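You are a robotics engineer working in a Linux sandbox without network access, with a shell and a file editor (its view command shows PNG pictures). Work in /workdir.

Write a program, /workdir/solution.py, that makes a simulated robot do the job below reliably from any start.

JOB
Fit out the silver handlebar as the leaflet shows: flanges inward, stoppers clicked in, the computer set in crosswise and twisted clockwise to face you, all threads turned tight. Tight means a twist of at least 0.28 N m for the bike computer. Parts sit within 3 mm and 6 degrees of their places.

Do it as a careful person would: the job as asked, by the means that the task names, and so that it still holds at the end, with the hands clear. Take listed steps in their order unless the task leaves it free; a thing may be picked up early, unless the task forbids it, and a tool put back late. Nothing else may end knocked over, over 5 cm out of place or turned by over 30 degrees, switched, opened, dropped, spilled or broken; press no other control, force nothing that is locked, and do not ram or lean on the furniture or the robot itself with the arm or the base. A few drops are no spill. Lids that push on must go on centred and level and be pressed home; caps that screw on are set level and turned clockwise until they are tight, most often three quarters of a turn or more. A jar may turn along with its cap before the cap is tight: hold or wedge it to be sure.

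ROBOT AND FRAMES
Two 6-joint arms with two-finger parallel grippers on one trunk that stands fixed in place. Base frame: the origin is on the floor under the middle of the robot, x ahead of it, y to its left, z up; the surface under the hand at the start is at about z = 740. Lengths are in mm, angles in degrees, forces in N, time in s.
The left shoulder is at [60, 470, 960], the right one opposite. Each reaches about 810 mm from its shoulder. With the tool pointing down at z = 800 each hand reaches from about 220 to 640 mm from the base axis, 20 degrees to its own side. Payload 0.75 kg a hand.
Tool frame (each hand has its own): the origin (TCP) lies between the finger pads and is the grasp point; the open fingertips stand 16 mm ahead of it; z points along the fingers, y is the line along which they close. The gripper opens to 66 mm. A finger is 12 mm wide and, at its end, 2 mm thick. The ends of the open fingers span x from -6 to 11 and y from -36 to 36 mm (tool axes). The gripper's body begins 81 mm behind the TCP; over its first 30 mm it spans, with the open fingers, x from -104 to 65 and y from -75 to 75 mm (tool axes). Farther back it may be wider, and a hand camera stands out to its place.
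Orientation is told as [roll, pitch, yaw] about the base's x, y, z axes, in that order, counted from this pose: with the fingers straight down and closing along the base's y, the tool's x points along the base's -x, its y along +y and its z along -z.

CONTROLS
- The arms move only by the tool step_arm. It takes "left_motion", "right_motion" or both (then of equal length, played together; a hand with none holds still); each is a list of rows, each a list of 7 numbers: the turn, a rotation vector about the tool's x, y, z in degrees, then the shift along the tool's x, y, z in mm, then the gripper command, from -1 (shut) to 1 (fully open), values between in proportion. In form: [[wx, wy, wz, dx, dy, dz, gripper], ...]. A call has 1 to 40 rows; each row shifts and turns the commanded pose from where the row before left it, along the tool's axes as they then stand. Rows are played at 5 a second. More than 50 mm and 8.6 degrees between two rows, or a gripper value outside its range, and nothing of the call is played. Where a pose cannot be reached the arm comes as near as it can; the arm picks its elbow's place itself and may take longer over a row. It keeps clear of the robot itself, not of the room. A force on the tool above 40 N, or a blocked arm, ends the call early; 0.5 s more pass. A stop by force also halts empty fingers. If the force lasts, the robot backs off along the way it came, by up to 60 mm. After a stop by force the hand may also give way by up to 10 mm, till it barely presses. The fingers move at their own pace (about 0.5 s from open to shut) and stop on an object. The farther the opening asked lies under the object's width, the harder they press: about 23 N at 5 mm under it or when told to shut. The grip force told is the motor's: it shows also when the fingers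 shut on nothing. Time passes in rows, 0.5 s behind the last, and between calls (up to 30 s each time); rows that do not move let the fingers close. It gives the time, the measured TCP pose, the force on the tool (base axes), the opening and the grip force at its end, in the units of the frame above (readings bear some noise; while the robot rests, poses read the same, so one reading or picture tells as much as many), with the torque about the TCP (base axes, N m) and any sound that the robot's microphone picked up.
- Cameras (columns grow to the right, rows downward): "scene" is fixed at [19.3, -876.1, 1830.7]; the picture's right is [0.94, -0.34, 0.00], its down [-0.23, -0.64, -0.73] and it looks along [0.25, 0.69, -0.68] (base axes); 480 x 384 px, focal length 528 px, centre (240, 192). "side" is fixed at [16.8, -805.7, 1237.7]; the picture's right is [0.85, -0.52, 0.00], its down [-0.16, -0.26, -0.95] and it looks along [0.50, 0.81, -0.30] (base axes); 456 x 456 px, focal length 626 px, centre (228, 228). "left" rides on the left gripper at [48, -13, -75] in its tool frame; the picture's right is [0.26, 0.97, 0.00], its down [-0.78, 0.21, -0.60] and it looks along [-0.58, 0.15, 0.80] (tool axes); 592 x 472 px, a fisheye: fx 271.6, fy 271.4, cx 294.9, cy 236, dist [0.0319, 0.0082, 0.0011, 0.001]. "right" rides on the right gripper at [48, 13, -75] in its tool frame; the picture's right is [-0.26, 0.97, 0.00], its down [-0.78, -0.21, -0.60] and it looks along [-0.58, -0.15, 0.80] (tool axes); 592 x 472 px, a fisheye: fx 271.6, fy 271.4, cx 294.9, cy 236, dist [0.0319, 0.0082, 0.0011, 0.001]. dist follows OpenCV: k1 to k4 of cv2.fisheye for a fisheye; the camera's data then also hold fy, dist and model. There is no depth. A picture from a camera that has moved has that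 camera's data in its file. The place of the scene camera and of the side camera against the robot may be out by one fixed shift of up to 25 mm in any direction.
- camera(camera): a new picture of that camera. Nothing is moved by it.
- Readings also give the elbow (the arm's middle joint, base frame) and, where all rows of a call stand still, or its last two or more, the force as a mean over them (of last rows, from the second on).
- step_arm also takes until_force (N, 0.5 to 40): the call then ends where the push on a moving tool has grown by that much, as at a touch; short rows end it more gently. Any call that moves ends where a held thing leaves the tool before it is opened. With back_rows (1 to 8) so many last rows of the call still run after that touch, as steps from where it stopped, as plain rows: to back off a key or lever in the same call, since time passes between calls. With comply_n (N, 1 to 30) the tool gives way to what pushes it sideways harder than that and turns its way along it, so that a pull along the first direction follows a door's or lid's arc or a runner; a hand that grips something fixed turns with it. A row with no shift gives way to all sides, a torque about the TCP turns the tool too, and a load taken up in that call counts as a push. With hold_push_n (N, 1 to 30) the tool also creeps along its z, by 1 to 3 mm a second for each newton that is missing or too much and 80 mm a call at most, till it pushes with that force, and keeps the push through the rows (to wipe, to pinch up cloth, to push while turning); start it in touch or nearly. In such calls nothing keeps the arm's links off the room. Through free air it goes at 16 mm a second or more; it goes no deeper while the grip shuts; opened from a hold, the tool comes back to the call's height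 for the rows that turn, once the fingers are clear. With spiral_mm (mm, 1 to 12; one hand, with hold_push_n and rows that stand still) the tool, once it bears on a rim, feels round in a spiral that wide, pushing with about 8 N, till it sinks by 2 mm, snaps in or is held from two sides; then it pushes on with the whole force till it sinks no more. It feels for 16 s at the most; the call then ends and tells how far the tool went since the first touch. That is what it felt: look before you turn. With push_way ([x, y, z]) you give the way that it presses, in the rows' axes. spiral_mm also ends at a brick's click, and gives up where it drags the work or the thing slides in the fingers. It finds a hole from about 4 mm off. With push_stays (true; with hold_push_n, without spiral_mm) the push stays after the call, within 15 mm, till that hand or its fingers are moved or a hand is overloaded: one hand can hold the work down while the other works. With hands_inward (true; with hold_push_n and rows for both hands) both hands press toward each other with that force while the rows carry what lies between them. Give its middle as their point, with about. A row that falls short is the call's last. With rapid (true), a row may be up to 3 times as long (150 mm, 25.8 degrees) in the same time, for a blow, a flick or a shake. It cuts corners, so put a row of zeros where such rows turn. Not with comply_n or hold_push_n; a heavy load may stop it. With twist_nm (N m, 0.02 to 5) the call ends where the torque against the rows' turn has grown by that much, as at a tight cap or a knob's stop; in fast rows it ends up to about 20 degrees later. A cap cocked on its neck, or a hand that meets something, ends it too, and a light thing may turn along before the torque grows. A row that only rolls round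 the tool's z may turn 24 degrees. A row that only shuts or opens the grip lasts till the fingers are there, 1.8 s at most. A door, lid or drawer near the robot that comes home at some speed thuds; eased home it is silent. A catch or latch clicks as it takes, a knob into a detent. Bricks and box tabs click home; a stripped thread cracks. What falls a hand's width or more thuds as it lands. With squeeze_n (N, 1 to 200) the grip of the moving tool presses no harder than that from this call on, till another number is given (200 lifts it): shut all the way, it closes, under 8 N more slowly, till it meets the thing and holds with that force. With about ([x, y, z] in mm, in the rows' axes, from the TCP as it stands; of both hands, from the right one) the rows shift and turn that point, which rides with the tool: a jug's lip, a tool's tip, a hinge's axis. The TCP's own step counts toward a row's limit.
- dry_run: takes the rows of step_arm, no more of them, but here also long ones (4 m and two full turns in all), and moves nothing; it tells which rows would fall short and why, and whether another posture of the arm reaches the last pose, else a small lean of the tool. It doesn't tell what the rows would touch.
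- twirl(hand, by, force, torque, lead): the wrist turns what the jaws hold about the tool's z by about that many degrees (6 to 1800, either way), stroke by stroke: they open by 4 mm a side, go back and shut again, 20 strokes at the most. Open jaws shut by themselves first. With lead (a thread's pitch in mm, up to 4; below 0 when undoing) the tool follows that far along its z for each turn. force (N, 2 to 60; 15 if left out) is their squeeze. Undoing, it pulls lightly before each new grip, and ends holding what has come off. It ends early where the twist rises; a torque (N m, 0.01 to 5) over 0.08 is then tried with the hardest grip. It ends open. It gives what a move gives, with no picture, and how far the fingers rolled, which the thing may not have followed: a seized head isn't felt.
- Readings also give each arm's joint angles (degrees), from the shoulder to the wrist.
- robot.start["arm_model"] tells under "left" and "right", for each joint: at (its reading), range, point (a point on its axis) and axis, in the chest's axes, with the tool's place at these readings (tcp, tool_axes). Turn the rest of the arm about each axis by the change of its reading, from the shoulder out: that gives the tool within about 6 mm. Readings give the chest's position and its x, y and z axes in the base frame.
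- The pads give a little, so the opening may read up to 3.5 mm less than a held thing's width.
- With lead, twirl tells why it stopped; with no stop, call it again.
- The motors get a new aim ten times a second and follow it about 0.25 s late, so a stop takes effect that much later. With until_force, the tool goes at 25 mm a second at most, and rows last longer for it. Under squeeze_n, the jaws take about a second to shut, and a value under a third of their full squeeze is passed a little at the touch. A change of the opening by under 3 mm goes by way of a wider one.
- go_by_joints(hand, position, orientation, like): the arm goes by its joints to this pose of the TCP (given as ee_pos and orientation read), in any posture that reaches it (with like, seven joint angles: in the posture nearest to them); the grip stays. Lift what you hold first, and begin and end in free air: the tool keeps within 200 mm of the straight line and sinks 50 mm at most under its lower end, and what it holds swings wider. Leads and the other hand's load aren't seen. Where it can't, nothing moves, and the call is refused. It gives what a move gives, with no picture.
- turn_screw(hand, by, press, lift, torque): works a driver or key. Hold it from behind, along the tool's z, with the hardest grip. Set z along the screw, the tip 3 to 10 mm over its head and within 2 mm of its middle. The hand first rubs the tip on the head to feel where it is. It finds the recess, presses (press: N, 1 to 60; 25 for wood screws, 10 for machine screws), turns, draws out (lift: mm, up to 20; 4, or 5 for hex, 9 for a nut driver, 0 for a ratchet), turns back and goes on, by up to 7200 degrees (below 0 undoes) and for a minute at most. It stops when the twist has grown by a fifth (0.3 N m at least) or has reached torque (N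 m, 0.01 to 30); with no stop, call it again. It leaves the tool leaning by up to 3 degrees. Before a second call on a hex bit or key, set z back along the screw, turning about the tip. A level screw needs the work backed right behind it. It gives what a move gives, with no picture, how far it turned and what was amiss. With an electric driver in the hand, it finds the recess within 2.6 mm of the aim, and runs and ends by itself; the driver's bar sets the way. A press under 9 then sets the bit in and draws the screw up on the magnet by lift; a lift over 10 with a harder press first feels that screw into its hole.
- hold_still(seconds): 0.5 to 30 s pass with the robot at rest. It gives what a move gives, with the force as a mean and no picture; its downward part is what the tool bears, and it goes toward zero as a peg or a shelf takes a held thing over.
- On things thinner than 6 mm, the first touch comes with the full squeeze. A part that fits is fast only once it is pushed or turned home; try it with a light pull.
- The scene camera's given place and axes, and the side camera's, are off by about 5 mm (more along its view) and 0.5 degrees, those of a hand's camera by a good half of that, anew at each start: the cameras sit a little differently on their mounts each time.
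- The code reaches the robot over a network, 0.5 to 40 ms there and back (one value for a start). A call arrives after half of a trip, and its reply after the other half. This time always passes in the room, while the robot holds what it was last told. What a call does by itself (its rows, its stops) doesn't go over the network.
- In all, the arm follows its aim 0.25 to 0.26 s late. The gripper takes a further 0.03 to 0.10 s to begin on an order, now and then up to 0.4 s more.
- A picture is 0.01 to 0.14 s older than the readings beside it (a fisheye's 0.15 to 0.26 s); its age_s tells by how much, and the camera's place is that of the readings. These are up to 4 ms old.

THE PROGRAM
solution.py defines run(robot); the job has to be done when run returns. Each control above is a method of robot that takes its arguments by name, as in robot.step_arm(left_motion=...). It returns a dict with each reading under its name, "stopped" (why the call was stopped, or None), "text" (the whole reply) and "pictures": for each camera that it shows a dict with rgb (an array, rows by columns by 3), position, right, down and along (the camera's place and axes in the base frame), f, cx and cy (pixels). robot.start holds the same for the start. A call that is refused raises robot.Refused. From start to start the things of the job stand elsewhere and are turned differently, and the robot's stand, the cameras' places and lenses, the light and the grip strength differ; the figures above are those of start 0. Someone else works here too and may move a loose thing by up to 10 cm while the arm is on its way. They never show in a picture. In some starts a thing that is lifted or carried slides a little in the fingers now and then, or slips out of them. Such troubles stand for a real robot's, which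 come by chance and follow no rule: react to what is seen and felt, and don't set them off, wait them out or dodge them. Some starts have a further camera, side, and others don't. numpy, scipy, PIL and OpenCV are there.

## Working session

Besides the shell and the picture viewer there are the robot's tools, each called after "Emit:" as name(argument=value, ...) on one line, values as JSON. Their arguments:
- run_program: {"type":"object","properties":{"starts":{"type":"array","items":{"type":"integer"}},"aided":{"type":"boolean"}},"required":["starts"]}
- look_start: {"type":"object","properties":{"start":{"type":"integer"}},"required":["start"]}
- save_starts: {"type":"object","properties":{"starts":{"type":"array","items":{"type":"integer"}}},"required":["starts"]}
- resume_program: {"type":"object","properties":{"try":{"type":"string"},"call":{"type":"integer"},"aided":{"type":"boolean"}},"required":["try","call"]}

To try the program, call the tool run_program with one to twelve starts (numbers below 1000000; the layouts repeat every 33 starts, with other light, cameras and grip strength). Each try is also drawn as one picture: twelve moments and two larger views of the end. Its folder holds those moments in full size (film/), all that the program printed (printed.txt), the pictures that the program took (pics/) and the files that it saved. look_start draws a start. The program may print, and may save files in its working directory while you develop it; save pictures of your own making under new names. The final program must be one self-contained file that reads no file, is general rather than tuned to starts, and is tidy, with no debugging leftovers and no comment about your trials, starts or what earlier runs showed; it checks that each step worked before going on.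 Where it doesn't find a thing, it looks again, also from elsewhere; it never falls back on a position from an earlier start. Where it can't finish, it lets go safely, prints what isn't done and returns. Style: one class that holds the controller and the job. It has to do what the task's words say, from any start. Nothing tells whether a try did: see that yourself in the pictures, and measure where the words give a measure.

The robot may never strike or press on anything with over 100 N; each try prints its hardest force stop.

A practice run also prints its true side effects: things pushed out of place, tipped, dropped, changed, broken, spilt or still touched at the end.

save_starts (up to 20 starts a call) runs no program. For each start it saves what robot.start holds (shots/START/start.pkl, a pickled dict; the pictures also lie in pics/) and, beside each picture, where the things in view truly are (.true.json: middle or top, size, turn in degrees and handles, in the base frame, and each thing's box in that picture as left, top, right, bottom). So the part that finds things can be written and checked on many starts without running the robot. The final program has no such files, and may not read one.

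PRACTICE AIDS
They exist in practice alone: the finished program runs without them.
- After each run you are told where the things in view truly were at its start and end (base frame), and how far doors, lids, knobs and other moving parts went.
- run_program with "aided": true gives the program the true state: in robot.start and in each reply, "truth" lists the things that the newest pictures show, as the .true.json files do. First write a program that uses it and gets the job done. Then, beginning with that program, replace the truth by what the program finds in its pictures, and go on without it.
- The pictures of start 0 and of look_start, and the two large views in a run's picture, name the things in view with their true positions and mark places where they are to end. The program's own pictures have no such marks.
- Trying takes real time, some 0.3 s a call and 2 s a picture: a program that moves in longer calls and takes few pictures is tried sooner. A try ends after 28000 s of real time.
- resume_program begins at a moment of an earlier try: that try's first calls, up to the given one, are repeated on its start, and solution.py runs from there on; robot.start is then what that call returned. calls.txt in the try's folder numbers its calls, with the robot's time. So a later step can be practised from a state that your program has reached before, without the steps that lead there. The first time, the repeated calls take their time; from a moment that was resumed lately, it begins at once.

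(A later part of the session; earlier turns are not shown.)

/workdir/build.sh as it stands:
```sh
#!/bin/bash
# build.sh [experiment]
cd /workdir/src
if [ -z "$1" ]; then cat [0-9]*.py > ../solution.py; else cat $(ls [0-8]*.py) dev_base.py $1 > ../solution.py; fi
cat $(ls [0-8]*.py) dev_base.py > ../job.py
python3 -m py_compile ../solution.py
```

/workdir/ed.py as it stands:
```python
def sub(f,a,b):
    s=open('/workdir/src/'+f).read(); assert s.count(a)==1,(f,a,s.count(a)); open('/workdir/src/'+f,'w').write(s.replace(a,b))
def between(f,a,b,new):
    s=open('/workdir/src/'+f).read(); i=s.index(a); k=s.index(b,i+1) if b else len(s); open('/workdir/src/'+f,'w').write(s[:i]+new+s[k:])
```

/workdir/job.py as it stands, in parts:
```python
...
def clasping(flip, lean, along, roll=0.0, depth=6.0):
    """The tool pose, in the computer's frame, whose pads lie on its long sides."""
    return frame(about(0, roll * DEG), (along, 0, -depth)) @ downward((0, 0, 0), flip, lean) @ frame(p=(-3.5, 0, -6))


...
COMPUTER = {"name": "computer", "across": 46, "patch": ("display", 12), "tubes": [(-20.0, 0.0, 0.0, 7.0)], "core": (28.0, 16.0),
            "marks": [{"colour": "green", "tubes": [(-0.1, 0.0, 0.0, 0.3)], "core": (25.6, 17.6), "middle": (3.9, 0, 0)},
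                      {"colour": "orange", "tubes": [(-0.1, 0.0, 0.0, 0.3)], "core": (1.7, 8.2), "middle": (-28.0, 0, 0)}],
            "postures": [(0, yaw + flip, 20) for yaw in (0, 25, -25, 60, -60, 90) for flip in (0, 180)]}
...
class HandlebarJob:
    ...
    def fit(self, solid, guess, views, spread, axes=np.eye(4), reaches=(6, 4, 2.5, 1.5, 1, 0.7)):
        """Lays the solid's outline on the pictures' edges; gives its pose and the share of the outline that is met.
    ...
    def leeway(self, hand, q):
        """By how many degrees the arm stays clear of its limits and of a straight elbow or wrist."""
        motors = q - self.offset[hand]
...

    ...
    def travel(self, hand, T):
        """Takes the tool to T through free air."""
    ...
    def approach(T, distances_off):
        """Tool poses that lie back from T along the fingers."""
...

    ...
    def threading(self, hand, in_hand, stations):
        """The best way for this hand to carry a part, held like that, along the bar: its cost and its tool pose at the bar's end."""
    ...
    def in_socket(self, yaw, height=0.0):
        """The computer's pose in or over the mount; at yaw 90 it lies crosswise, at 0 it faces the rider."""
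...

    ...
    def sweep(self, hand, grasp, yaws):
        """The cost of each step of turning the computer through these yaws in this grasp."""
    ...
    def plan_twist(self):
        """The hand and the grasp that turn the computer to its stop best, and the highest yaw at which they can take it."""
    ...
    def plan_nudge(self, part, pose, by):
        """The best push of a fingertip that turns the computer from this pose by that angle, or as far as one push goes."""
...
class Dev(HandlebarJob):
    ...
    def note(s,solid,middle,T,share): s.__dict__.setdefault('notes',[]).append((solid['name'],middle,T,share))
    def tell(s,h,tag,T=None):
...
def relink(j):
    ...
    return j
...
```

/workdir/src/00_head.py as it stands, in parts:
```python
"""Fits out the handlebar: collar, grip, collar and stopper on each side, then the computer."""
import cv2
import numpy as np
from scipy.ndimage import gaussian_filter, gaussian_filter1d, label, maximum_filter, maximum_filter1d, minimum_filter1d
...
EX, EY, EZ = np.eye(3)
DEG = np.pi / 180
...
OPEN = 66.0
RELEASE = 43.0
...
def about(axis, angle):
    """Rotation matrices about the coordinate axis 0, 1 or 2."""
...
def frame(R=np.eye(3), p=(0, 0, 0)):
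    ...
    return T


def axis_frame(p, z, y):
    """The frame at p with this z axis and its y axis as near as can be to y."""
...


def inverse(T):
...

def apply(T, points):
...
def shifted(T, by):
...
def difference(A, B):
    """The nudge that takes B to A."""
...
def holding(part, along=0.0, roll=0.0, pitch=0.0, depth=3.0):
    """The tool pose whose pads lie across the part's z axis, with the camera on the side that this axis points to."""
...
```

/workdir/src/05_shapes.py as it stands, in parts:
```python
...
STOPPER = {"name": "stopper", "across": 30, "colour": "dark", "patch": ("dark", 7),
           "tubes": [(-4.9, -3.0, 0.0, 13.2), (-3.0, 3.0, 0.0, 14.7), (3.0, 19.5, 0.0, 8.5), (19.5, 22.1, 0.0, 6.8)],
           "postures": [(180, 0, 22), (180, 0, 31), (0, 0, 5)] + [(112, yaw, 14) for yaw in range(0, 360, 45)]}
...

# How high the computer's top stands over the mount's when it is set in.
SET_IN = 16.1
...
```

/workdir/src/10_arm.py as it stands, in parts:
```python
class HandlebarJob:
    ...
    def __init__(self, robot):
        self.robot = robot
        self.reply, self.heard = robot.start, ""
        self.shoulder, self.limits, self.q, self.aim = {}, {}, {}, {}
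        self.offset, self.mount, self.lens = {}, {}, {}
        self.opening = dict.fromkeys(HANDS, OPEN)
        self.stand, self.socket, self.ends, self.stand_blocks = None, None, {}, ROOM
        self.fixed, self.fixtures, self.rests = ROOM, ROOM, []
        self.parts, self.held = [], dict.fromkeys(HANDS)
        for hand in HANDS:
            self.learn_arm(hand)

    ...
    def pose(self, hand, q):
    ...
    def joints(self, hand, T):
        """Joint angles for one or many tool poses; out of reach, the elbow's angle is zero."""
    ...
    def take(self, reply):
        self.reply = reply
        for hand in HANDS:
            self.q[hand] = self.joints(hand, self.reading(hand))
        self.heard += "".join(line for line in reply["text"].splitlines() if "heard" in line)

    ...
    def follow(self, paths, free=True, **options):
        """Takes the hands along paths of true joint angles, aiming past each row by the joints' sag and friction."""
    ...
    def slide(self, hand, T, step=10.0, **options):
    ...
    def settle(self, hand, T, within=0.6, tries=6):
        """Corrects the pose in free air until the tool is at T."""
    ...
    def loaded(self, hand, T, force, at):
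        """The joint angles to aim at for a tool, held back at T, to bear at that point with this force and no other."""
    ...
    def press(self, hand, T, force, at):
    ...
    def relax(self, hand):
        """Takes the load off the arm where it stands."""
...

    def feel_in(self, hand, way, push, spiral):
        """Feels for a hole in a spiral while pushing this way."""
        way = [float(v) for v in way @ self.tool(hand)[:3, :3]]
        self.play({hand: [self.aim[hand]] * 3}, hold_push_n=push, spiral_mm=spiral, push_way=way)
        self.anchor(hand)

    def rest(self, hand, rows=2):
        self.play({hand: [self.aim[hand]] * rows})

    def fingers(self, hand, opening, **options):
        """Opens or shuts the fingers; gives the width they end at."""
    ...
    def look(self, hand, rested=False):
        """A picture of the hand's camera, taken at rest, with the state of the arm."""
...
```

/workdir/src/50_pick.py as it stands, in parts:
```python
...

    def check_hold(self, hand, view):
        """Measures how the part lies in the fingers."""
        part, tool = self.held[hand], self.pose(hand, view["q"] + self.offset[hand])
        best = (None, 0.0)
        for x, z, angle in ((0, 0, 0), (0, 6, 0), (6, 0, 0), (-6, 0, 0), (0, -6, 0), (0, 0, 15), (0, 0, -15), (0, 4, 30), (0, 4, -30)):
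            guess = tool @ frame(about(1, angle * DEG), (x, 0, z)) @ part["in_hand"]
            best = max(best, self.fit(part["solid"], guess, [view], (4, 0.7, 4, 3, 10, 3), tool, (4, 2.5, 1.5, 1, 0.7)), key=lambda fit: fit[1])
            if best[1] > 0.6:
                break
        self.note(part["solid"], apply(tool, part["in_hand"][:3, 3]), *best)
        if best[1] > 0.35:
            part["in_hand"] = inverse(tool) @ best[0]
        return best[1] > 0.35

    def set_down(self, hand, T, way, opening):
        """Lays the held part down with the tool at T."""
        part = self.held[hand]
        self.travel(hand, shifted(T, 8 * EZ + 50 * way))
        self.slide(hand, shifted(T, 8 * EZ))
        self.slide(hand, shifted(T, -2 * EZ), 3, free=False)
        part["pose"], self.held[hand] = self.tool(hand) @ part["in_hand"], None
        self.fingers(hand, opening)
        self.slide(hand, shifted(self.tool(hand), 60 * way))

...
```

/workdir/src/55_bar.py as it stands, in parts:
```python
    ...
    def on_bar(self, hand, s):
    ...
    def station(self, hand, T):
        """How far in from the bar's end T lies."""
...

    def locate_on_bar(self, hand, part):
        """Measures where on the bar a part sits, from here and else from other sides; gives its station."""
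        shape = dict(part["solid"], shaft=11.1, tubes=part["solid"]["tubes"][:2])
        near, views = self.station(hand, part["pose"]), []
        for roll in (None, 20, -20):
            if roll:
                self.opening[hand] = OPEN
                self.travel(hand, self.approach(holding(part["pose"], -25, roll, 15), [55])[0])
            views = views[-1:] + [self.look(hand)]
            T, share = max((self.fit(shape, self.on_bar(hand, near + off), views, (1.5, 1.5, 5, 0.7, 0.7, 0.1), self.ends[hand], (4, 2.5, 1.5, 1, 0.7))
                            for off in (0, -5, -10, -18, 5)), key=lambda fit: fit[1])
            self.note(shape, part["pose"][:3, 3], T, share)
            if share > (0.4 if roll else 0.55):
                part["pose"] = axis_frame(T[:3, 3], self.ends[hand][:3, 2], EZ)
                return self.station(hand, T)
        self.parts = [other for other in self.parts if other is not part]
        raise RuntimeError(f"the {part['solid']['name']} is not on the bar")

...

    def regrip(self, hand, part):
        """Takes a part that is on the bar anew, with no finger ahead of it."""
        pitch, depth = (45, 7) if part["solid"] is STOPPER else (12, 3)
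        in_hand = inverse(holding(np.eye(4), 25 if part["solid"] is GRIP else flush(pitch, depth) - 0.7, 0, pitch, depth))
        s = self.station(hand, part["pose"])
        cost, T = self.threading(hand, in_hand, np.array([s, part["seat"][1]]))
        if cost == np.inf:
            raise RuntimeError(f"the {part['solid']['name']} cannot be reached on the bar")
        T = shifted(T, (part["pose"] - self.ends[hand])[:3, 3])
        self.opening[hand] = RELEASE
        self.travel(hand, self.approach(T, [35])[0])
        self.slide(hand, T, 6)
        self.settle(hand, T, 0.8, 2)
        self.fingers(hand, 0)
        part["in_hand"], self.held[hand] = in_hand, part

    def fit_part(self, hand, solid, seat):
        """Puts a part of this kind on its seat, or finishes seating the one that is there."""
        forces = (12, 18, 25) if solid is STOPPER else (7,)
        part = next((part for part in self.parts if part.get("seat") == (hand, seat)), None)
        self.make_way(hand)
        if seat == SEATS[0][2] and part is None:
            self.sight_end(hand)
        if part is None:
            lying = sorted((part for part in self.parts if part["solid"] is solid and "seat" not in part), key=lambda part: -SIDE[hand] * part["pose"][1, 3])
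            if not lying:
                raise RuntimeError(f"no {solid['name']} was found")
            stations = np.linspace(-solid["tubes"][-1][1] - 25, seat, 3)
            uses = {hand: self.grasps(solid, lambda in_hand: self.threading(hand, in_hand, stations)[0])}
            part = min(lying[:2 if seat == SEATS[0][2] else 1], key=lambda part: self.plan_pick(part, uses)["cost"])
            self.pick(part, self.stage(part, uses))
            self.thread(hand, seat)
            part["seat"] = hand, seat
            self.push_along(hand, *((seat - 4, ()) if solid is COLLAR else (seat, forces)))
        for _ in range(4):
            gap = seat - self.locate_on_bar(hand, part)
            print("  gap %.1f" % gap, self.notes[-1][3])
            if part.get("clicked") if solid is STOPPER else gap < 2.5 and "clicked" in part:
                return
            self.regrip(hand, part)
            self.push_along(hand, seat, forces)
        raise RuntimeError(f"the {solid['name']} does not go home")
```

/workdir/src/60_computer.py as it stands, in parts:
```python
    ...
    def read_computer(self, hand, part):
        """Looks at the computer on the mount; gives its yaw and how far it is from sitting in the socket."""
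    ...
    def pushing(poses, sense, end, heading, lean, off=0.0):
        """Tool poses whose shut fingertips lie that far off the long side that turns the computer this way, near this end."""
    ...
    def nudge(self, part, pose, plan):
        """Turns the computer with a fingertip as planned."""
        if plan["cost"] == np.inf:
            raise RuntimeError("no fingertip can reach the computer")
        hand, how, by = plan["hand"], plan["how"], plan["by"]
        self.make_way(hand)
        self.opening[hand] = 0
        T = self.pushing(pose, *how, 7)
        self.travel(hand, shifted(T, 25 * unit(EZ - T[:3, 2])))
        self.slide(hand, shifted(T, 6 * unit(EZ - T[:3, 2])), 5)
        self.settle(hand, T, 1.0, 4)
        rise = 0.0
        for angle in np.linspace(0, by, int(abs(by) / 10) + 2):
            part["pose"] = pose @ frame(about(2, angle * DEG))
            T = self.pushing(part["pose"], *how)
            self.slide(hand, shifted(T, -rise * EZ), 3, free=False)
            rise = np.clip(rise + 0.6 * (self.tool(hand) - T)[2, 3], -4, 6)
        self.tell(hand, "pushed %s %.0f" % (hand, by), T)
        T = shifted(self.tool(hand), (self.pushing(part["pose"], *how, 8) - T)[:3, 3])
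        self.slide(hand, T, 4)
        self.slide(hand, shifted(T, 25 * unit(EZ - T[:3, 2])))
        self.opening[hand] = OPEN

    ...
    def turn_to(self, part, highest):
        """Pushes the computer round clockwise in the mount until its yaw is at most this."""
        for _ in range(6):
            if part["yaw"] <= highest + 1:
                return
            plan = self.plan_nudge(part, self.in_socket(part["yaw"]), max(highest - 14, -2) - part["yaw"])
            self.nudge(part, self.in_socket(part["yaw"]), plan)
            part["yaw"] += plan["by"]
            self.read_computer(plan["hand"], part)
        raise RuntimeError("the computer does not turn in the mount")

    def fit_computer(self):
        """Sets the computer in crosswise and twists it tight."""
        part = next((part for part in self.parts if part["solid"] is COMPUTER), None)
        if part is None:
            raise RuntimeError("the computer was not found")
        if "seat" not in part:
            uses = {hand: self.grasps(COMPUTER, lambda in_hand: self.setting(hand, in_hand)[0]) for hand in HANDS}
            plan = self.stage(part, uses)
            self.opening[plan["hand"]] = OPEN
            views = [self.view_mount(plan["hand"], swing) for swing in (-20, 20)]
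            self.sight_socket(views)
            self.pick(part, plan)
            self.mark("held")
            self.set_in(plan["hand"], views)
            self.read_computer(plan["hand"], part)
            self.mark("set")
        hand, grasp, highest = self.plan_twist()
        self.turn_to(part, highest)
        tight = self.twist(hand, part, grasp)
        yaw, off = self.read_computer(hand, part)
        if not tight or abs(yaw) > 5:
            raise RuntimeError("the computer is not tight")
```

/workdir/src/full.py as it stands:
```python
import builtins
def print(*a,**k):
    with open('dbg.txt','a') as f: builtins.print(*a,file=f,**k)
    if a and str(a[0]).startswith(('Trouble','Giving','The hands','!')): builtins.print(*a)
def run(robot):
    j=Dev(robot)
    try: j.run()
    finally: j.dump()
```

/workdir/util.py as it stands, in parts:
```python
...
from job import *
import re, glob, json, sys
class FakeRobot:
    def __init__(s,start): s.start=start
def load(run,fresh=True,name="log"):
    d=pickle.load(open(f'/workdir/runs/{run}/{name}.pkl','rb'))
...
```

View /workdir/view/a.png

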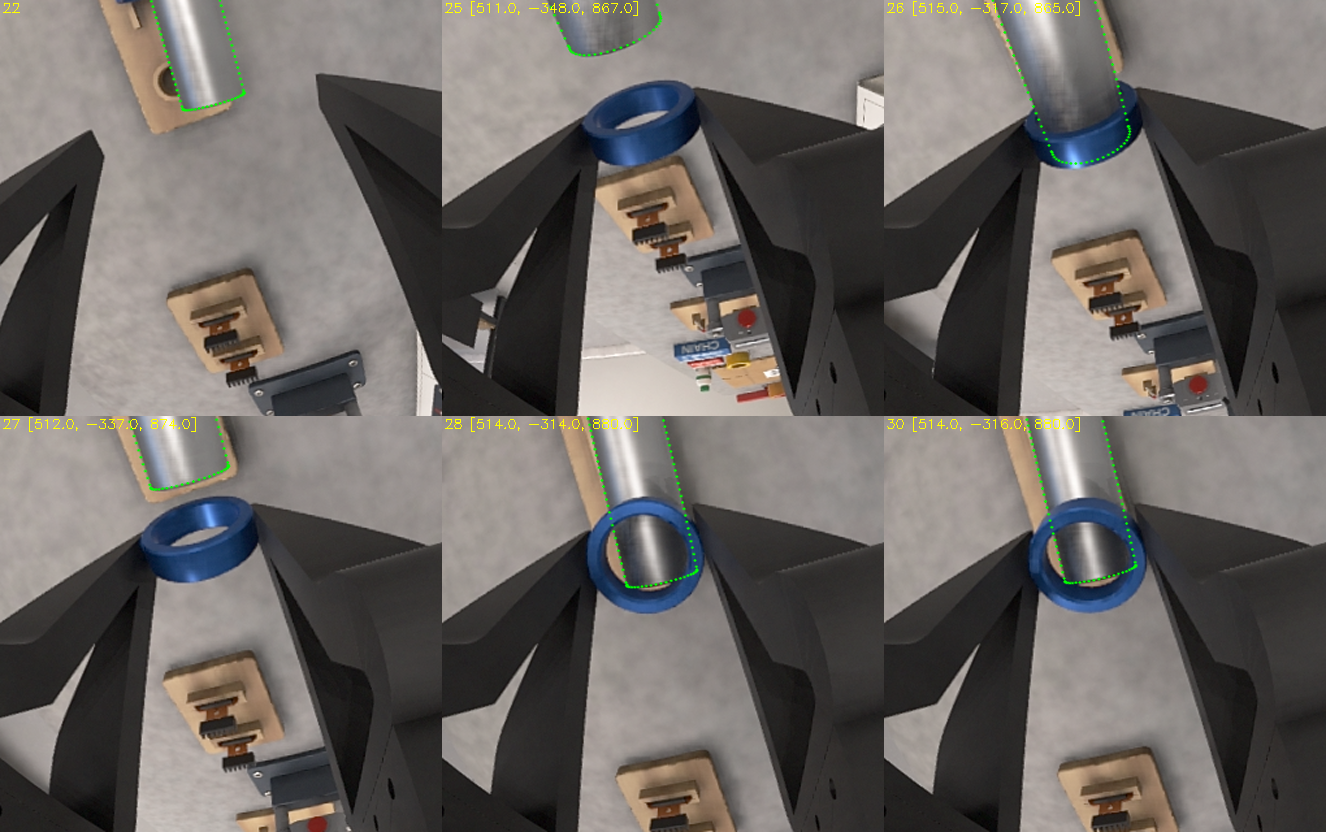

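```bash
cd /workdir && cat > /tmp/p.py <<'E'
import sys; sys.path.insert(0,'/workdir')
from ed import *
between('10_arm.py','    def feel_in(','    def rest(','')
sub('10_arm.py','''        self.heard += "".join(line for line in reply["text"].splitlines() if "heard" in line)''',
'''        for line in reply["text"].splitlines():
            self.heard += re.findall("snap|pop", line) if "heard" in line else []''')
sub('10_arm.py','self.reply, self.heard = robot.start, ""','self.reply, self.heard = robot.start, []')
sub('00_head.py','import cv2\n','import re\n\nimport cv2\n')
between('50_pick.py','    def check_hold(','    def set_down(','''    def check_hold(self, hand, view):
        """Measures how the part lies in the fingers; tells whether it could."""
        part, tool = self.held[hand], self.pose(hand, view["q"] + self.offset[hand])
        best, middle = (None, 0.0), part["in_hand"][:3, 3]
        for angle in (0, 15, -15, 30, -30, 50, -50, 75, -75):
            for x, z in ((0, 0), (0, 6), (6, 0), (-6, 0), (0, -6)):
                if best[1] < 0.85:
                    guess = tool @ frame(about(1, angle * DEG), middle + (x, 0, z)) @ frame(p=-middle) @ part["in_hand"]
                    T, share = self.fit(part["solid"], guess, [view], (4, 0.7, 4, 3, 10, 3), tool, (4, 2.5, 1.5, 1, 0.7))
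                    best = (T, share) if share > best[1] + 0.04 else best
        self.note(part["solid"], apply(tool, middle), *best)
        if best[1] > 0.5:
            part["in_hand"] = inverse(tool) @ best[0]
        return best[1] > 0.5

''')
between('55_bar.py','    def locate_on_bar(','    def regrip(','''    def seen_on_bar(self, hand, solid, near, views, play=0.7):
        """The pose and share of a part's outline where it is on the bar, about that station and cocked by about play degrees."""
        shape = dict(solid, shaft=11.1, tubes=solid["tubes"][:2])
        best = max((self.fit(shape, self.on_bar(hand, near + off), views, (1.5, 1.5, 5, play, play, 0.1), self.ends[hand], (4, 2.5, 1.5, 1, 0.7))
                    for off in (0, -5, -10, -18, 5)), key=lambda fit: fit[1])
        self.note(shape, self.on_bar(hand, near)[:3, 3], *best)
        return best

    def locate_on_bar(self, hand, part):
        """Measures where on the bar a part sits, from here and else from other sides; gives its station."""
        views = []
        for roll in (None, 20, -20):
            if roll:
                self.opening[hand] = OPEN
                self.travel(hand, self.approach(holding(part["pose"], -25, roll, 15), [55])[0])
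            views = views[-1:] + [self.look(hand)]
            T, share = self.seen_on_bar(hand, part["solid"], self.station(hand, part["pose"]), views)
            if share > (0.4 if roll else 0.55):
                part["pose"] = axis_frame(T[:3, 3], self.ends[hand][:3, 2], EZ)
                return self.station(hand, T)
        self.parts = [other for other in self.parts if other is not part]
        raise RuntimeError(f"the {part['solid']['name']} is not on the bar")

    def carried(self, hand):
        """The held part's pose."""
        return self.tool(hand) @ self.held[hand]["in_hand"]

    def offered(self, hand, lined_up, tilt, rise, depth):
        """The tool pose that holds the part nose down by that tilt, its front so high over the bar's middle and so far in."""
        part, end = self.held[hand], self.ends[hand]
        front = frame(p=-part["solid"]["tubes"][-1][1] * EZ)
        return end @ frame(about(0, tilt * DEG), (0, rise, depth)) @ front @ inverse(end) @ lined_up @ inverse(part["in_hand"])

    def line_up(self, hand, seat, tilt, rise):
        """Brings the held part before the bar's end; gives its pose were it level and at that end."""
        part = self.held[hand]
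        for _ in range(4):
            cost, T = self.threading(hand, part["in_hand"], np.linspace(-part["solid"]["tubes"][-1][1] - 25, seat, 3))
            if cost == np.inf:
                break
            lined_up = T @ part["in_hand"]
            self.travel(hand, self.offered(hand, lined_up, tilt, rise, -22))
            seen = self.check_hold(hand, self.look(hand))
            T = self.offered(hand, lined_up, tilt, rise, -6)
            if seen and self.leeway(hand, self.joints(hand, T)) > 0 and np.abs(difference(T, self.tool(hand))[3:]).max() < 8 * DEG:
                self.slide(hand, T, 4)
                self.settle(hand, T, 0.7)
                self.tell(hand, "pre", T)
                return lined_up
        raise RuntimeError(f"the {part['solid']['name']} cannot be lined up with the bar")

    def thread(self, hand, seat):
        """Starts the held part on the bar. A ring is tipped, hooked over the bar's upper edge, lowered and levelled."""
        part, end = self.held[hand], self.ends[hand]
        solid, front = part["solid"], part["solid"]["tubes"][-1][1]
        for lift in (0.3, -0.8, 1.5, 0.3, -1.5):
            stages = np.array(PLUGGING if solid is STOPPER else HOOKING) + (0, lift, 0, 0, 0)
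            lined_up, path = self.line_up(hand, seat, *stages[0, :2]), []
            for tilt, rise, depth, push, down in np.linspace(stages[:-1], stages[1:], 5, axis=1)[:, 1:].reshape(-1, 5):
                path.append(self.loaded(hand, self.offered(hand, lined_up, tilt, rise, depth), push * end[:3, 2] - down * EZ, end[:3, 3]))
            self.follow({hand: path}, free=False)
            T, share = self.seen_on_bar(hand, solid, self.station(hand, self.carried(hand)), [self.look(hand)], 4)
            local = inverse(end) @ T
            print("   tip", apply(local, front * EZ), local[:2, 2] / DEG, "%.2f" % share, "exp %.1f" % (self.station(hand, self.carried(hand)) + front), self.heard)
            if share > 0.6 and local[2, 3] + front > 4 and np.hypot(*apply(local, front * EZ)[:2]) < 3.5 and local[2, 2] > np.cos(9 * DEG):
                part["in_hand"] = inverse(self.tool(hand)) @ T
                return
            self.relax(hand)
            self.slide(hand, shifted(self.tool(hand), -(self.station(hand, self.carried(hand)) + front + 20) * end[:3, 2]), 5, free=False)
        raise RuntimeError(f"the {solid['name']} does not go on the bar")

    def push_along(self, hand, goal, forces):
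        """Slides the held part in along the bar to that station, presses it home with these forces in turn, and lets it go."""
        part, axis = self.held[hand], self.ends[hand][:3, 2]
        front, up = part["solid"]["tubes"][-1][1], self.carried(hand)[:3, 1]

        def lined_up():
            P = self.carried(hand)
            guided = np.clip(self.station(hand, P) + front, 0, 2 * front)
            bearing = front - guided / 2
            if guided < 35:
                P = axis_frame(apply(P, bearing * EZ) - bearing * axis, axis, up)
            return self.station(hand, P), P[:3, 3], P @ inverse(part["in_hand"])

        s, at, T = lined_up()
        for _ in range(16):
            before, stroke = s, min(goal - s, 16 if s < 0 else 30)
            if stroke < 2.5 or "snap" in self.heard:
                break
            self.slide(hand, shifted(T, stroke * axis), 5, free=False)
            self.tell(hand, "stroke %.1f" % (s + stroke - goal), shifted(T, stroke * axis))
            s, at, T = lined_up()
            if s - before < 0.4 * stroke and goal - s > 5:
                wiggle = [frame(about(2, angle * DEG), at) @ frame(p=-at) @ T for angle in (0, 0, 1.2, 2.5, 0, -2.5, -1.2, 0)]
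                self.follow({hand: [self.loaded(hand, T, 7 * min(k, 1) * axis, at) for k, T in enumerate(wiggle)]}, free=False)
                self.tell(hand, "unjam", T)
                s, at, T = lined_up()
            if s - before < 1:
                break
        for force in forces:
            if "snap" in self.heard[-1:]:
                break
            self.press(hand, T, force * axis, at)
            s, at, T = lined_up()
            self.tell(hand, "press %d %.1f %s" % (force, s - goal, self.heard), T)
            part["pressed"] = True
        self.relax(hand)
        part["pose"], self.held[hand] = self.on_bar(hand, self.station(hand, self.carried(hand))), None
        self.fingers(hand, RELEASE)
        self.slide(hand, self.approach(self.tool(hand), [40])[0])

''')
sub('55_bar.py','forces = (12, 18, 25) if solid is STOPPER else (7,)','forces = (8, 12, 16) if solid is STOPPER else (7,)')
sub('55_bar.py','''            self.thread(hand, seat)
''','''            self.heard = []
            self.thread(hand, seat)
''')
sub('55_bar.py','''            if part.get("clicked") if solid is STOPPER else gap < 2.5 and "clicked" in part:''','''            if "snap" in self.heard[-1:] if solid is STOPPER else gap < 2.5 and "pressed" in part:''')
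sub('05_shapes.py','# How high the computer','''# Stages of starting a part on the bar: its tilt, its front's height and depth, the push along the bar and the push down.
HOOKING = ((10, 2.5, -5, 0, 0), (10, 2.5, 0, 0, 0), (10, 2.5, 0.3, 2, 0), (10, 0, 2, 2.5, 2), (5, 0, 4, 2.5, 1.2), (0, 0, 6, 2.5, 0))
PLUGGING = ((0, 0, -5, 0, 0), (0, 0, 0, 0, 0), (0, 0, 3, 2, 0), (0, 0, 6, 3, 0))

# How high the computer''')
between('60_computer.py','        rise = 0.0\n','        self.tell(hand, "pushed','''        push = down = 0.0
        before = 0.0
        for angle in np.r_[np.linspace(0, by, int(abs(by) / 9) + 2), by, by]:
            poses = pose @ frame(about(2, np.linspace(before, angle, 4)[1:] * DEG))
            way = how[0] * how[1] * poses[-1, :3, 1]
            tools = self.pushing(poses, *how)
            self.follow({hand: [self.loaded(hand, T, push * way - down * EZ, apply(T, 15 * EZ)) for T in tools]}, free=False)
            part["pose"], T, before = poses[-1], tools[-1], angle
            lag = (T - self.tool(hand))[:3, 3]
            push, down = np.clip(push + 0.6 * (lag @ way - 2), 0, 14), np.clip(down - 0.3 * lag[2], -2, 3)
        print("  force", push, down)
''')
E
python3 /tmp/p.py && ./build.sh full.py
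```

```text
(no output)
```

Emit:
run_program(starts=[26,22], aided=true)

```text
start 26: the program ran to its end; ended at 794 s after 605 calls; force stops 0; side effects: none; picture: runs/033_start26/film.png
truly, at the start (base frame, mm): lock collar middle [467.0, 419.0, 772.0], turned 178.0 degrees; lock collar middle [464.0, 231.0, 772.0], turned -1.0 degrees; flanged grip middle [465.0, 324.0, 772.0], turned -5.0 degrees; lock collar middle [499.0, -66.0, 772.0], turned 177.0 degrees; lock collar middle [494.0, -254.0, 772.0], turned -1.0 degrees; flanged grip middle [496.0, -161.0, 772.0], turned -6.0 degrees; bar end stopper middle [332.0, 417.0, 753.0], turned -170.0 degrees; bar end stopper middle [332.0, -190.0, 753.0], turned 13.0 degrees; bike computer middle [317.0, 81.0, 750.0], turned -43.0 degrees; right grip rest middle [496.0, -198.0, 756.0], turned -91.0 degrees; left grip rest middle [465.0, 287.0, 756.0], turned -91.0 degrees
truly, at the end (base frame, mm): lock collar middle [527.0, 266.0, 865.0], turned 6.0 degrees; lock collar middle [514.0, 388.0, 865.0], turned 6.0 degrees; flanged grip middle [521.0, 327.0, 865.0], turned 6.0 degrees; lock collar middle [527.0, -196.0, 865.0], turned 174.0 degrees; lock collar middle [514.0, -319.0, 865.0], turned -5.0 degrees; flanged grip middle [521.0, -257.0, 865.0], turned 174.0 degrees; bar end stopper middle [514.0, 389.0, 865.0], turned 6.0 degrees; bar end stopper middle [514.0, -319.0, 865.0], turned 174.0 degrees; bike computer middle [618.0, 35.0, 887.0], turned -90.0 degrees; finned pad middle [450.0, -511.0, 771.0], turned -90.0 degrees; finned pad middle [450.0, -563.0, 771.0], turned -90.0 degrees; pad board middle [450.0, -535.0, 752.0], turned -90.0 degrees; cassette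 lockring middle [348.0, 722.0, 765.0], turned -90.0 degrees; left grip rest middle [465.0, 287.0, 756.0], turned -91.0 degrees; eleven tooth sprocket middle [348.0, 807.0, 766.0], turned -90.0 degrees
Trouble: the stopper is not where it was.
Trouble: the computer does not turn in the mount.

start 22: the program ran to its end; ended at 722 s after 560 calls; force stops 0; side effects: none; picture: runs/033_start22/film.png
truly, at the start (base frame, mm): lock collar middle [441.0, 285.0, 772.0], turned -154.0 degrees; lock collar middle [526.0, 117.0, 772.0], turned 27.0 degrees; flanged grip middle [484.0, 201.0, 772.0], turned 22.0 degrees; lock collar middle [437.0, -203.0, 772.0], turned -174.0 degrees; lock collar middle [461.0, -389.0, 772.0], turned 7.0 degrees; flanged grip middle [449.0, -296.0, 772.0], turned 3.0 degrees; bar end stopper middle [348.0, 110.0, 753.0], turned -38.0 degrees; bar end stopper middle [403.0, -531.0, 753.0], turned -138.0 degrees; bike computer middle [432.0, -57.0, 750.0], turned -41.0 degrees; left grip rest middle [501.0, 168.0, 756.0], turned -63.0 degrees; right grip rest middle [454.0, -333.0, 756.0], turned -83.0 degrees
truly, at the end (base frame, mm): lock collar middle [577.0, 116.0, 865.0], turned 6.0 degrees; lock collar middle [564.0, 238.0, 865.0], turned -175.0 degrees; flanged grip middle [571.0, 177.0, 865.0], turned 6.0 degrees; lock collar middle [577.0, -346.0, 865.0], turned -6.0 degrees; lock collar middle [564.0, -468.0, 865.0], turned 174.0 degrees; flanged grip middle [571.0, -407.0, 865.0], turned -6.0 degrees; bar end stopper middle [564.0, 239.0, 865.0], turned 6.0 degrees; bar end stopper middle [564.0, -469.0, 865.0], turned 174.0 degrees; bike computer middle [668.0, -115.0, 887.0], turned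 -90.0 degrees; cassette lockring middle [398.0, 572.0, 765.0], turned -90.0 degrees; eleven tooth sprocket middle [398.0, 657.0, 766.0], turned -90.0 degrees; right grip rest middle [454.0, -333.0, 756.0], turned -82.0 degrees; finned pad middle [500.0, -661.0, 771.0], turned -90.0 degrees; twelve tooth sprocket middle [398.0, 742.0, 765.0], turned -90.0 degrees; spacer board middle [470.0, 700.0, 754.0], turned -90.0 degrees; finned pad middle [500.0, -713.0, 771.0], turned -90.0 degrees
Trouble: the stopper does not go on the bar.
```

```bash
cd /workdir && cp -r src src_bak2 && grep -E "tip|Trouble|gap|read|force|tw |STOP|over" runs/033_start26/dbg.txt | cut -c1-150; echo; grep -E "tip|Trouble|gap|read|force|tw |STOP|over" runs/033_start22/dbg.txt | cut -c1-150; grep -c unjam runs/033*/dbg.txt
```

```text
   tip [ 0.51  0.69 12.03] [1.66 0.8 ] 0.99 exp 12.4 []
  gap 3.6 0.8810921
  gap 1.1 0.8571158
   tip [0.61 1.   7.85] [0.04 2.2 ] 0.92 exp 7.9 []
  gap -0.2 0.8827787
   tip [ 0.24 -0.51  4.44] [0.87 2.23] 0.92 exp 6.8 []
  gap 5.4 0.8625
  gap 1.3 0.8206518
   tip [ 0.13  0.02 -5.96] [1.05 0.28] 0.22 exp -0.2 []
   tip [-0.01  0.17 19.07] [-0.54 -0.52] 0.75 exp 11.9 []
  gap 0.8 0.82
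   tip [-0.1   0.51 14.12] [-1.45  3.06] 1.00 exp 14.3 []
  gap 5.5 0.95886964
  gap 0.7 0.8679191
   tip [ 0.11  2.6  11.68] [-0.05  3.04] 0.91 exp 11.7 []
  gap 0.5 0.88652134
   tip [-0.09  0.05  7.82] [-0.13  1.59] 0.81 exp 8.5 []
  gap 2.5 0.9457433
  gap 1.4 0.8718803
Trouble: the stopper is not where it was.
   tip [ 0.01  0.59 18.95] [-0.33 -0.3 ] 0.76 exp 11.3 []
  gap -0.3 0.79591835
  over 16 #431 [ 1.09  0.69 -0.39  0.19 -0.07  0.25] F [-3.4, 1.7, -0.1] w 45.2
  over 16 #440 [ 0.1   0.68 -1.72 -0.01 -0.09  0.13] F [2.7, -1.9, -0.3] w 45.2
  read 90.1 [-0.86  0.15  0.37] [ 0.3 -0. ] 1.0 ([618.0, 35.0, 888.0], 0.0, 0)
  force 0.41754718374274197 0.3973970318411034
  read 23.4 [-1.45  0.26 -0.14] [ 0.15 -0.02] 1.0 ([618.0, 35.0, 887.0], -66.0, 0)
  force 6.063460411781871 2.0862189550520154
  read 16.1 [-1.49 -0.05 -0.17] [0.27 0.02] 1.0 ([618.0, 35.0, 887.0], -74.0, 0)
  force 7.350766002455221 -1.8733274029634686
  read 14.2 [-1.52  0.02 -0.15] [0.23 0.03] 1.0 ([618.0, 35.0, 887.0], -76.0, 0)
  force 5.318199959786284 2.8955935320078763
  read 14.3 [-1.82  0.16 -0.12] [ 0.23 -0.01] 1.0 ([618.0, 35.0, 887.0], -76.0, 0)
  force 5.215609516109938 2.2302265003737256
  read 13.9 [-1.75  0.1  -0.25] [ 0.3  -0.03] 1.0 ([618.0, 35.0, 887.0], -76.0, 0)
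  force 1.0940927598251837 -2.0
  read 5.3 [-1.52  0.11 -0.31] [ 0.22 -0.01] 1.0 ([618.0, 35.0, 887.0], -85.0, 0)
Trouble: the computer does not turn in the mount.
tw 5.4:0.14 tw 4.2:0.39 tw 2.6:0.41 tw 0.9:0.38 tw -0.3:0.49 tw -1.6:0.71   read 0.2 [-1.78  0.36 -0.48] [ 0.29 -0.1 ] 1.0 ([618.0, 35.0, 887.0], -90.

   tip [ 0.1   0.72 14.42] [1.5  0.02] 0.90 exp 15.4 []
  gap 6.3 0.6572556
  gap 1.2 0.837226
   tip [0.22 0.9  8.98] [0.22 1.96] 0.92 exp 8.9 []
  gap 0.0 0.8888889
   tip [0.11 0.01 8.41] [0.17 0.29] 0.87 exp 8.2 []
  gap 2.4 0.74296916
  gap 1.6 0.8448276
   tip [ 0.01  0.04 10.32] [-0.33 -0.13] 0.44 exp 10.2 []
   tip [ 0.11  0.57 19.66] [0.43 0.39] 0.86 exp 14.7 []
  gap 4.1 0.80882907
  gap -0.4 0.7
   tip [-0.07 -0.07  7.62] [-1.    0.79] 0.99 exp 8.0 []
  gap 3.9 0.95317596
  gap 1.1 0.89034396
   tip [-0.87  0.94 11.39] [-0.22  0.57] 0.95 exp 11.5 []
  gap 0.2 0.8848485
   tip [-0.16  0.49  6.79] [-1.39  3.1 ] 1.00 exp 7.3 []
  gap 4.4 0.8850291
  gap 1.9 0.9040543
   tip [0.16 0.07 9.97] [ 0.84 -0.3 ] 0.46 exp 9.5 []
   tip [ 0.13  0.09 10.82] [ 0.78 -0.19] 0.43 exp 10.4 []
   tip [-0.21  0.01 -6.41] [-1.26  0.13] 0.23 exp -0.4 []
   tip [ 0.14  0.05 10.42] [ 0.89 -0.3 ] 0.43 exp 10.0 []
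   tip [-2.18  0.08  6.58] [-1.11 -0.11] 0.27 exp -0.7 []
Trouble: the stopper does not go on the bar.
   tip [ 0.83  0.11 19.1 ] [ 2.06 -0.71] 0.61 exp 10.6 []
  gap -0.4 0.66905534
  over 28 #510 [-0.11 -0.46 -0.7  -0.05  0.15 -0.02] F [0.5, -0.5, -3.5] w 44.9
  over 28 #519 [ 0.12  1.1  -0.11  0.41  0.06 -0.25] F [9.3, 5.1, -0.6] w 44.9
  read 89.8 [-0.89 -0.49  0.04] [-0.25 -0.36] 1.0 ([668.0, -115.0, 888.0], 0.0, 0)
  force 2.50421854958981 0.6065932959528368
  read 54.1 [-0.4  -0.16 -0.13] [ 0.13 -0.15] 1.0 ([668.0, -115.0, 888.0], -36.0, 0)
tw 6.5:0.27 tw 5.1:0.28 tw 3.4:0.34 tw 2.0:0.28 tw 0.4:0.32 tw -0.6:0.45 tw -1.8:0.79   read -0.3 [-1.23 -0.   -0.54] [0.33 0.14] 1.0 ([668.0, -115.0,
runs/033_start22/dbg.txt:1
runs/033_start26/dbg.txt:1
```

```bash
cd /workdir && grep -E "pushed|pinch" runs/033_start26/dbg.txt | cut -c1-150; grep -B3 -A3 "not where" runs/033_start26/dbg.txt | cut -c1-120; cat > t19.py <<'E'
from util import *
j=relink(load('033_start26',fresh=False))
print([(n[1].round(),round(float(n[3]),2)) for n in j.notes if n[0]=='stopper' and n[1][1]>300 and n[1][2]<800])
part=[p for p in j.parts if p['solid'] is COMPUTER][0]
print(j.plan_twist()[::2])
for y in (23.4,16.1,14.2,13.9): print(j.plan_nudge(part,j.in_socket(y),-2-y))
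yaws=np.arange(-6,40,4.)
for lean in (38,42,46,50):
  for roll in (0,-8,8,-16,16):
    print(lean,roll,j.sweep('left',clasping(0,lean,-26,roll,7-abs(roll)/4),yaws).round(0))
E
python3 t19.py
```

```text
  pushed left -74 #464 [ 3.66  3.2   1.52 -0.13 -0.35  0.45] F [4.4, -3.2, -1.5] w 0.1
  pushed left -25 #481 [ 5.04  3.81  1.52 -0.5  -0.36  0.55] F [6.0, 2.5, 1.9] w 0.0
  pushed left -18 #498 [ 2.98  4.99 -1.71  0.41  0.27  0.2 ] F [-3.2, 8.9, -5.0] w 0.0
  pushed left -16 #514 [ 3.74  3.46  3.37  0.4  -0.62  0.31] F [-0.6, 5.1, -0.8] w 0.1
  pushed left -16 #529 [ 2.46  5.21  1.62 -0.03 -0.14  0.49] F [3.3, 2.4, 1.3] w 0.0
  pushed left -16 #542 [ 2.85  3.   -2.69  0.04 -0.07  0.29] F [-1.1, 0.7, -2.1] w 0.0
  pinch #592 [ 0.26 -0.1   0.75  0.24  0.09  0.13] F [-5.9, 6.1, -1.5] w 66.0
  gap 1.4 0.8718803
Fitted the left outer collar.
MARK step7 call 328 t 444.9
Trouble: the stopper is not where it was.
  at #386 [-0.06 -0.28  0.42 -0.12 -0.05 -0.05] F [1.8, 0.0, -2.1] w 46.3
  pre #394 [ 0.33  0.23  0.48  0.18 -0.12  0.35] F [4.2, 1.8, -1.9] w 28.4
   tip [ 0.01  0.59 18.95] [-0.33 -0.3 ] 0.76 exp 11.3 []
[(array([336., 415., 748.]), 0.99), (array([335., 417., 762.]), 0.93), (array([337., 419., 763.]), 0.47), (array([351., 322., 748.]), 1.0), (array([349., 320., 762.]), 0.92), (array([351., 322., 763.]), 0.92)]
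['left', np.float64(10.0)]
{'cost': np.float64(1.2463914615079061), 'hand': 'left', 'how': (np.float64(-1.0), 1, np.float64(-52.777392992179934), 44), 'by': np.float64(-25.4)}
{'cost': np.float64(1.2463914615079061), 'hand': 'left', 'how': (np.float64(-1.0), 1, np.float64(-52.777392992179934), 44), 'by': np.float64(-18.1)}
{'cost': np.float64(1.2463914615079061), 'hand': 'left', 'how': (np.float64(-1.0), 1, np.float64(-52.777392992179934), 44), 'by': np.float64(-16.2)}
{'cost': np.float64(1.2463914615079061), 'hand': 'left', 'how': (np.float64(-1.0), 1, np.float64(-52.777392992179934), 44), 'by': np.float64(-15.9)}
38 0 [ 2. inf inf inf inf inf inf inf inf inf inf inf]
38 -8 [ 0.  1.  1.  3. inf inf inf inf inf inf inf inf]
38 8 [inf inf inf inf inf inf inf inf inf inf inf inf]
38 -16 [ 0.  0.  0.  1.  2.  3. inf inf inf inf inf inf]
38 16 [inf inf inf inf inf inf inf inf inf inf inf inf]
42 0 [ 2.  2.  4. inf inf inf inf inf inf inf inf inf]
42 -8 [ 0.  1.  1.  2.  4. inf inf inf inf inf inf inf]
42 8 [ 5. inf inf inf inf inf inf inf inf inf inf inf]
42 -16 [ 0.  0.  1.  1.  2.  4.  6. inf inf inf inf inf]
42 16 [inf inf inf inf inf inf inf inf inf inf inf inf]
46 0 [ 3.  3.  4. inf inf inf inf inf inf inf inf inf]
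46 -8 [ 1.  3.  3.  4.  5. inf inf inf inf inf inf inf]
46 8 [ 5.  6. inf inf inf inf inf inf inf inf inf inf]
46 -16 [ 1.  2.  3.  3.  3.  4.  6. inf inf inf inf inf]
46 16 [inf inf inf inf inf inf inf inf inf inf inf inf]
50 0 [inf inf inf inf inf inf inf inf inf inf inf inf]
50 -8 [ 4. inf inf inf inf inf inf inf inf inf inf inf]
50 8 [inf inf inf inf inf inf inf inf inf inf inf inf]
50 -16 [ 4. inf inf inf inf inf inf inf inf inf inf inf]
50 16 [inf inf inf inf inf inf inf inf inf inf inf inf]
```

```bash
cd /workdir && cat > /tmp/p.py <<'E'
import sys; sys.path.insert(0,'/workdir')
from ed import *
between('05_shapes.py','# Stages of starting','# How high the computer','''# Stages of starting a part on the bar: its tilt, its front's place (aside, up, in), the push along the bar and the push down.
HOOKING = ((10, 0, 2.5, -5, 0, 0), (10, 0, 2.5, 0, 0, 0), (10, 0, 2.5, 0.3, 2, 0), (10, 0, 0, 2, 2.5, 2), (5, 0, 0, 4, 2.5, 1.2),
           (0, 0, 0, 6, 2.5, 0))
PLUGGING = ((0, 0, 0, -5, 0, 0), (0, 0, 0, 0, 0, 0), (0, 0, 0, 2, 2.5, 0), (0, 1.7, 1.7, 2, 3, 0), (0, -1.7, 1.7, 2, 3, 0),
            (0, -1.7, -1.7, 2, 3, 0), (0, 1.7, -1.7, 2, 3, 0), (0, 0, 0, 4, 3.5, 0))

''')
between('55_bar.py','    def offered(','    def push_along(','''    def offered(self, hand, lined_up, tilt, place):
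        """The tool pose that holds the part nose down by that tilt, with its front at that place from the bar's end."""
        part, end = self.held[hand], self.ends[hand]
        front = frame(p=-part["solid"]["tubes"][-1][1] * EZ)
        return end @ frame(about(0, tilt * DEG), place) @ front @ inverse(end) @ lined_up @ inverse(part["in_hand"])

    def line_up(self, hand, seat, tilt, place):
        """Brings the held part before the bar's end; gives its pose were it level and at that end."""
        part = self.held[hand]
        for _ in range(4):
            cost, T = self.threading(hand, part["in_hand"], np.linspace(-part["solid"]["tubes"][-1][1] - 25, seat, 3))
            if cost == np.inf:
                break
            lined_up = T @ part["in_hand"]
            self.travel(hand, self.offered(hand, lined_up, tilt, place - 17 * EZ))
            seen = self.check_hold(hand, self.look(hand))
            T = self.offered(hand, lined_up, tilt, place - EZ)
            if seen and self.leeway(hand, self.joints(hand, T)) > 0 and np.abs(difference(T, self.tool(hand))[3:]).max() < 8 * DEG:
                self.slide(hand, T, 4)
                self.settle(hand, T, 0.7)
                self.tell(hand, "pre", T)
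                return lined_up
        raise RuntimeError(f"the {part['solid']['name']} cannot be lined up with the bar")

    def started(self, hand):
        """Whether the held part is on the bar: a stopper by how far it has gone in, a ring by its looks."""
        part, end = self.held[hand], self.ends[hand]
        solid, T, share = part["solid"], self.carried(hand), 1.0
        if solid is not STOPPER:
            T, share = self.seen_on_bar(hand, solid, self.station(hand, T), [self.look(hand)], 4)
        tip = apply(inverse(end) @ T, solid["tubes"][-1][1] * EZ)
        print("   tip", tip, (inverse(end) @ T)[:2, 2] / DEG, "%.2f" % share, self.heard)
        if share < 0.6 or tip[2] < 4 or np.hypot(*tip[:2]) > 4 or T[:3, 2] @ end[:3, 2] < np.cos(9 * DEG):
            return False
        part["in_hand"] = inverse(self.tool(hand)) @ T
        return True

    def thread(self, hand, seat):
        """Starts the held part on the bar: a ring is hooked over the bar's upper edge and levelled, a stopper circles into the bore."""
        part, end = self.held[hand], self.ends[hand]
        solid, front = part["solid"], part["solid"]["tubes"][-1][1]
        for aside, up in ((0, 0.3), (0, -1), (0, 1.6), (1.2, 0.3), (-1.2, 0.3)):
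            stages = np.array(PLUGGING if solid is STOPPER else HOOKING) + (0, aside, up, 0, 0, 0)
            lined_up, path = self.line_up(hand, seat, stages[0, 0], stages[0, 1:4]), []
            for tilt, *place, push, down in np.linspace(stages[:-1], stages[1:], 5, axis=1)[:, 1:].reshape(-1, 6):
                path.append(self.loaded(hand, self.offered(hand, lined_up, tilt, place), push * end[:3, 2] - down * EZ, end[:3, 3]))
            self.follow({hand: path}, free=False)
            if self.started(hand) or "snap" in self.heard:
                return
            self.relax(hand)
            self.slide(hand, shifted(self.tool(hand), -(self.station(hand, self.carried(hand)) + front + 20) * end[:3, 2]), 5, free=False)
        raise RuntimeError(f"the {solid['name']} does not go on the bar")

''')
sub('60_computer.py','''        push = down = 0.0
        before = 0.0
        for angle in np.r_[np.linspace(0, by, int(abs(by) / 9) + 2), by, by]:''','''        push = down = before = 0.0
        for angle in np.r_[np.linspace(0, by, int(abs(by) / 9) + 2), [by] * 5]:''')
sub('60_computer.py','''            push, down = np.clip(push + 0.6 * (lag @ way - 2), 0, 14), np.clip(down - 0.3 * lag[2], -2, 3)
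''','''            push, down = np.clip(push + 0.8 * (lag @ way - 1.5), 0, 14), np.clip(down - 0.2 * lag[2], -2, 3)
            if angle == by and lag @ way < 2:
                break
''')
sub('60_computer.py','max(highest - 14, -2)','(highest - 16)')
between('60_computer.py','''        for _ in range(6):
            if part["yaw"] <= highest''','    def fit_computer','''        for _ in range(6):
            if part["yaw"] > highest + 1:
                plan = self.plan_nudge(part, self.in_socket(part["yaw"]), highest - 16 - part["yaw"])
                self.nudge(part, self.in_socket(part["yaw"]), plan)
                part["yaw"] += plan["by"]
                self.read_computer(plan["hand"], part)
        if part["yaw"] > highest + 1:
            raise RuntimeError("the computer does not turn in the mount")

''')
E
python3 /tmp/p.py && ./build.sh full.py
```

```text
(no output)
```

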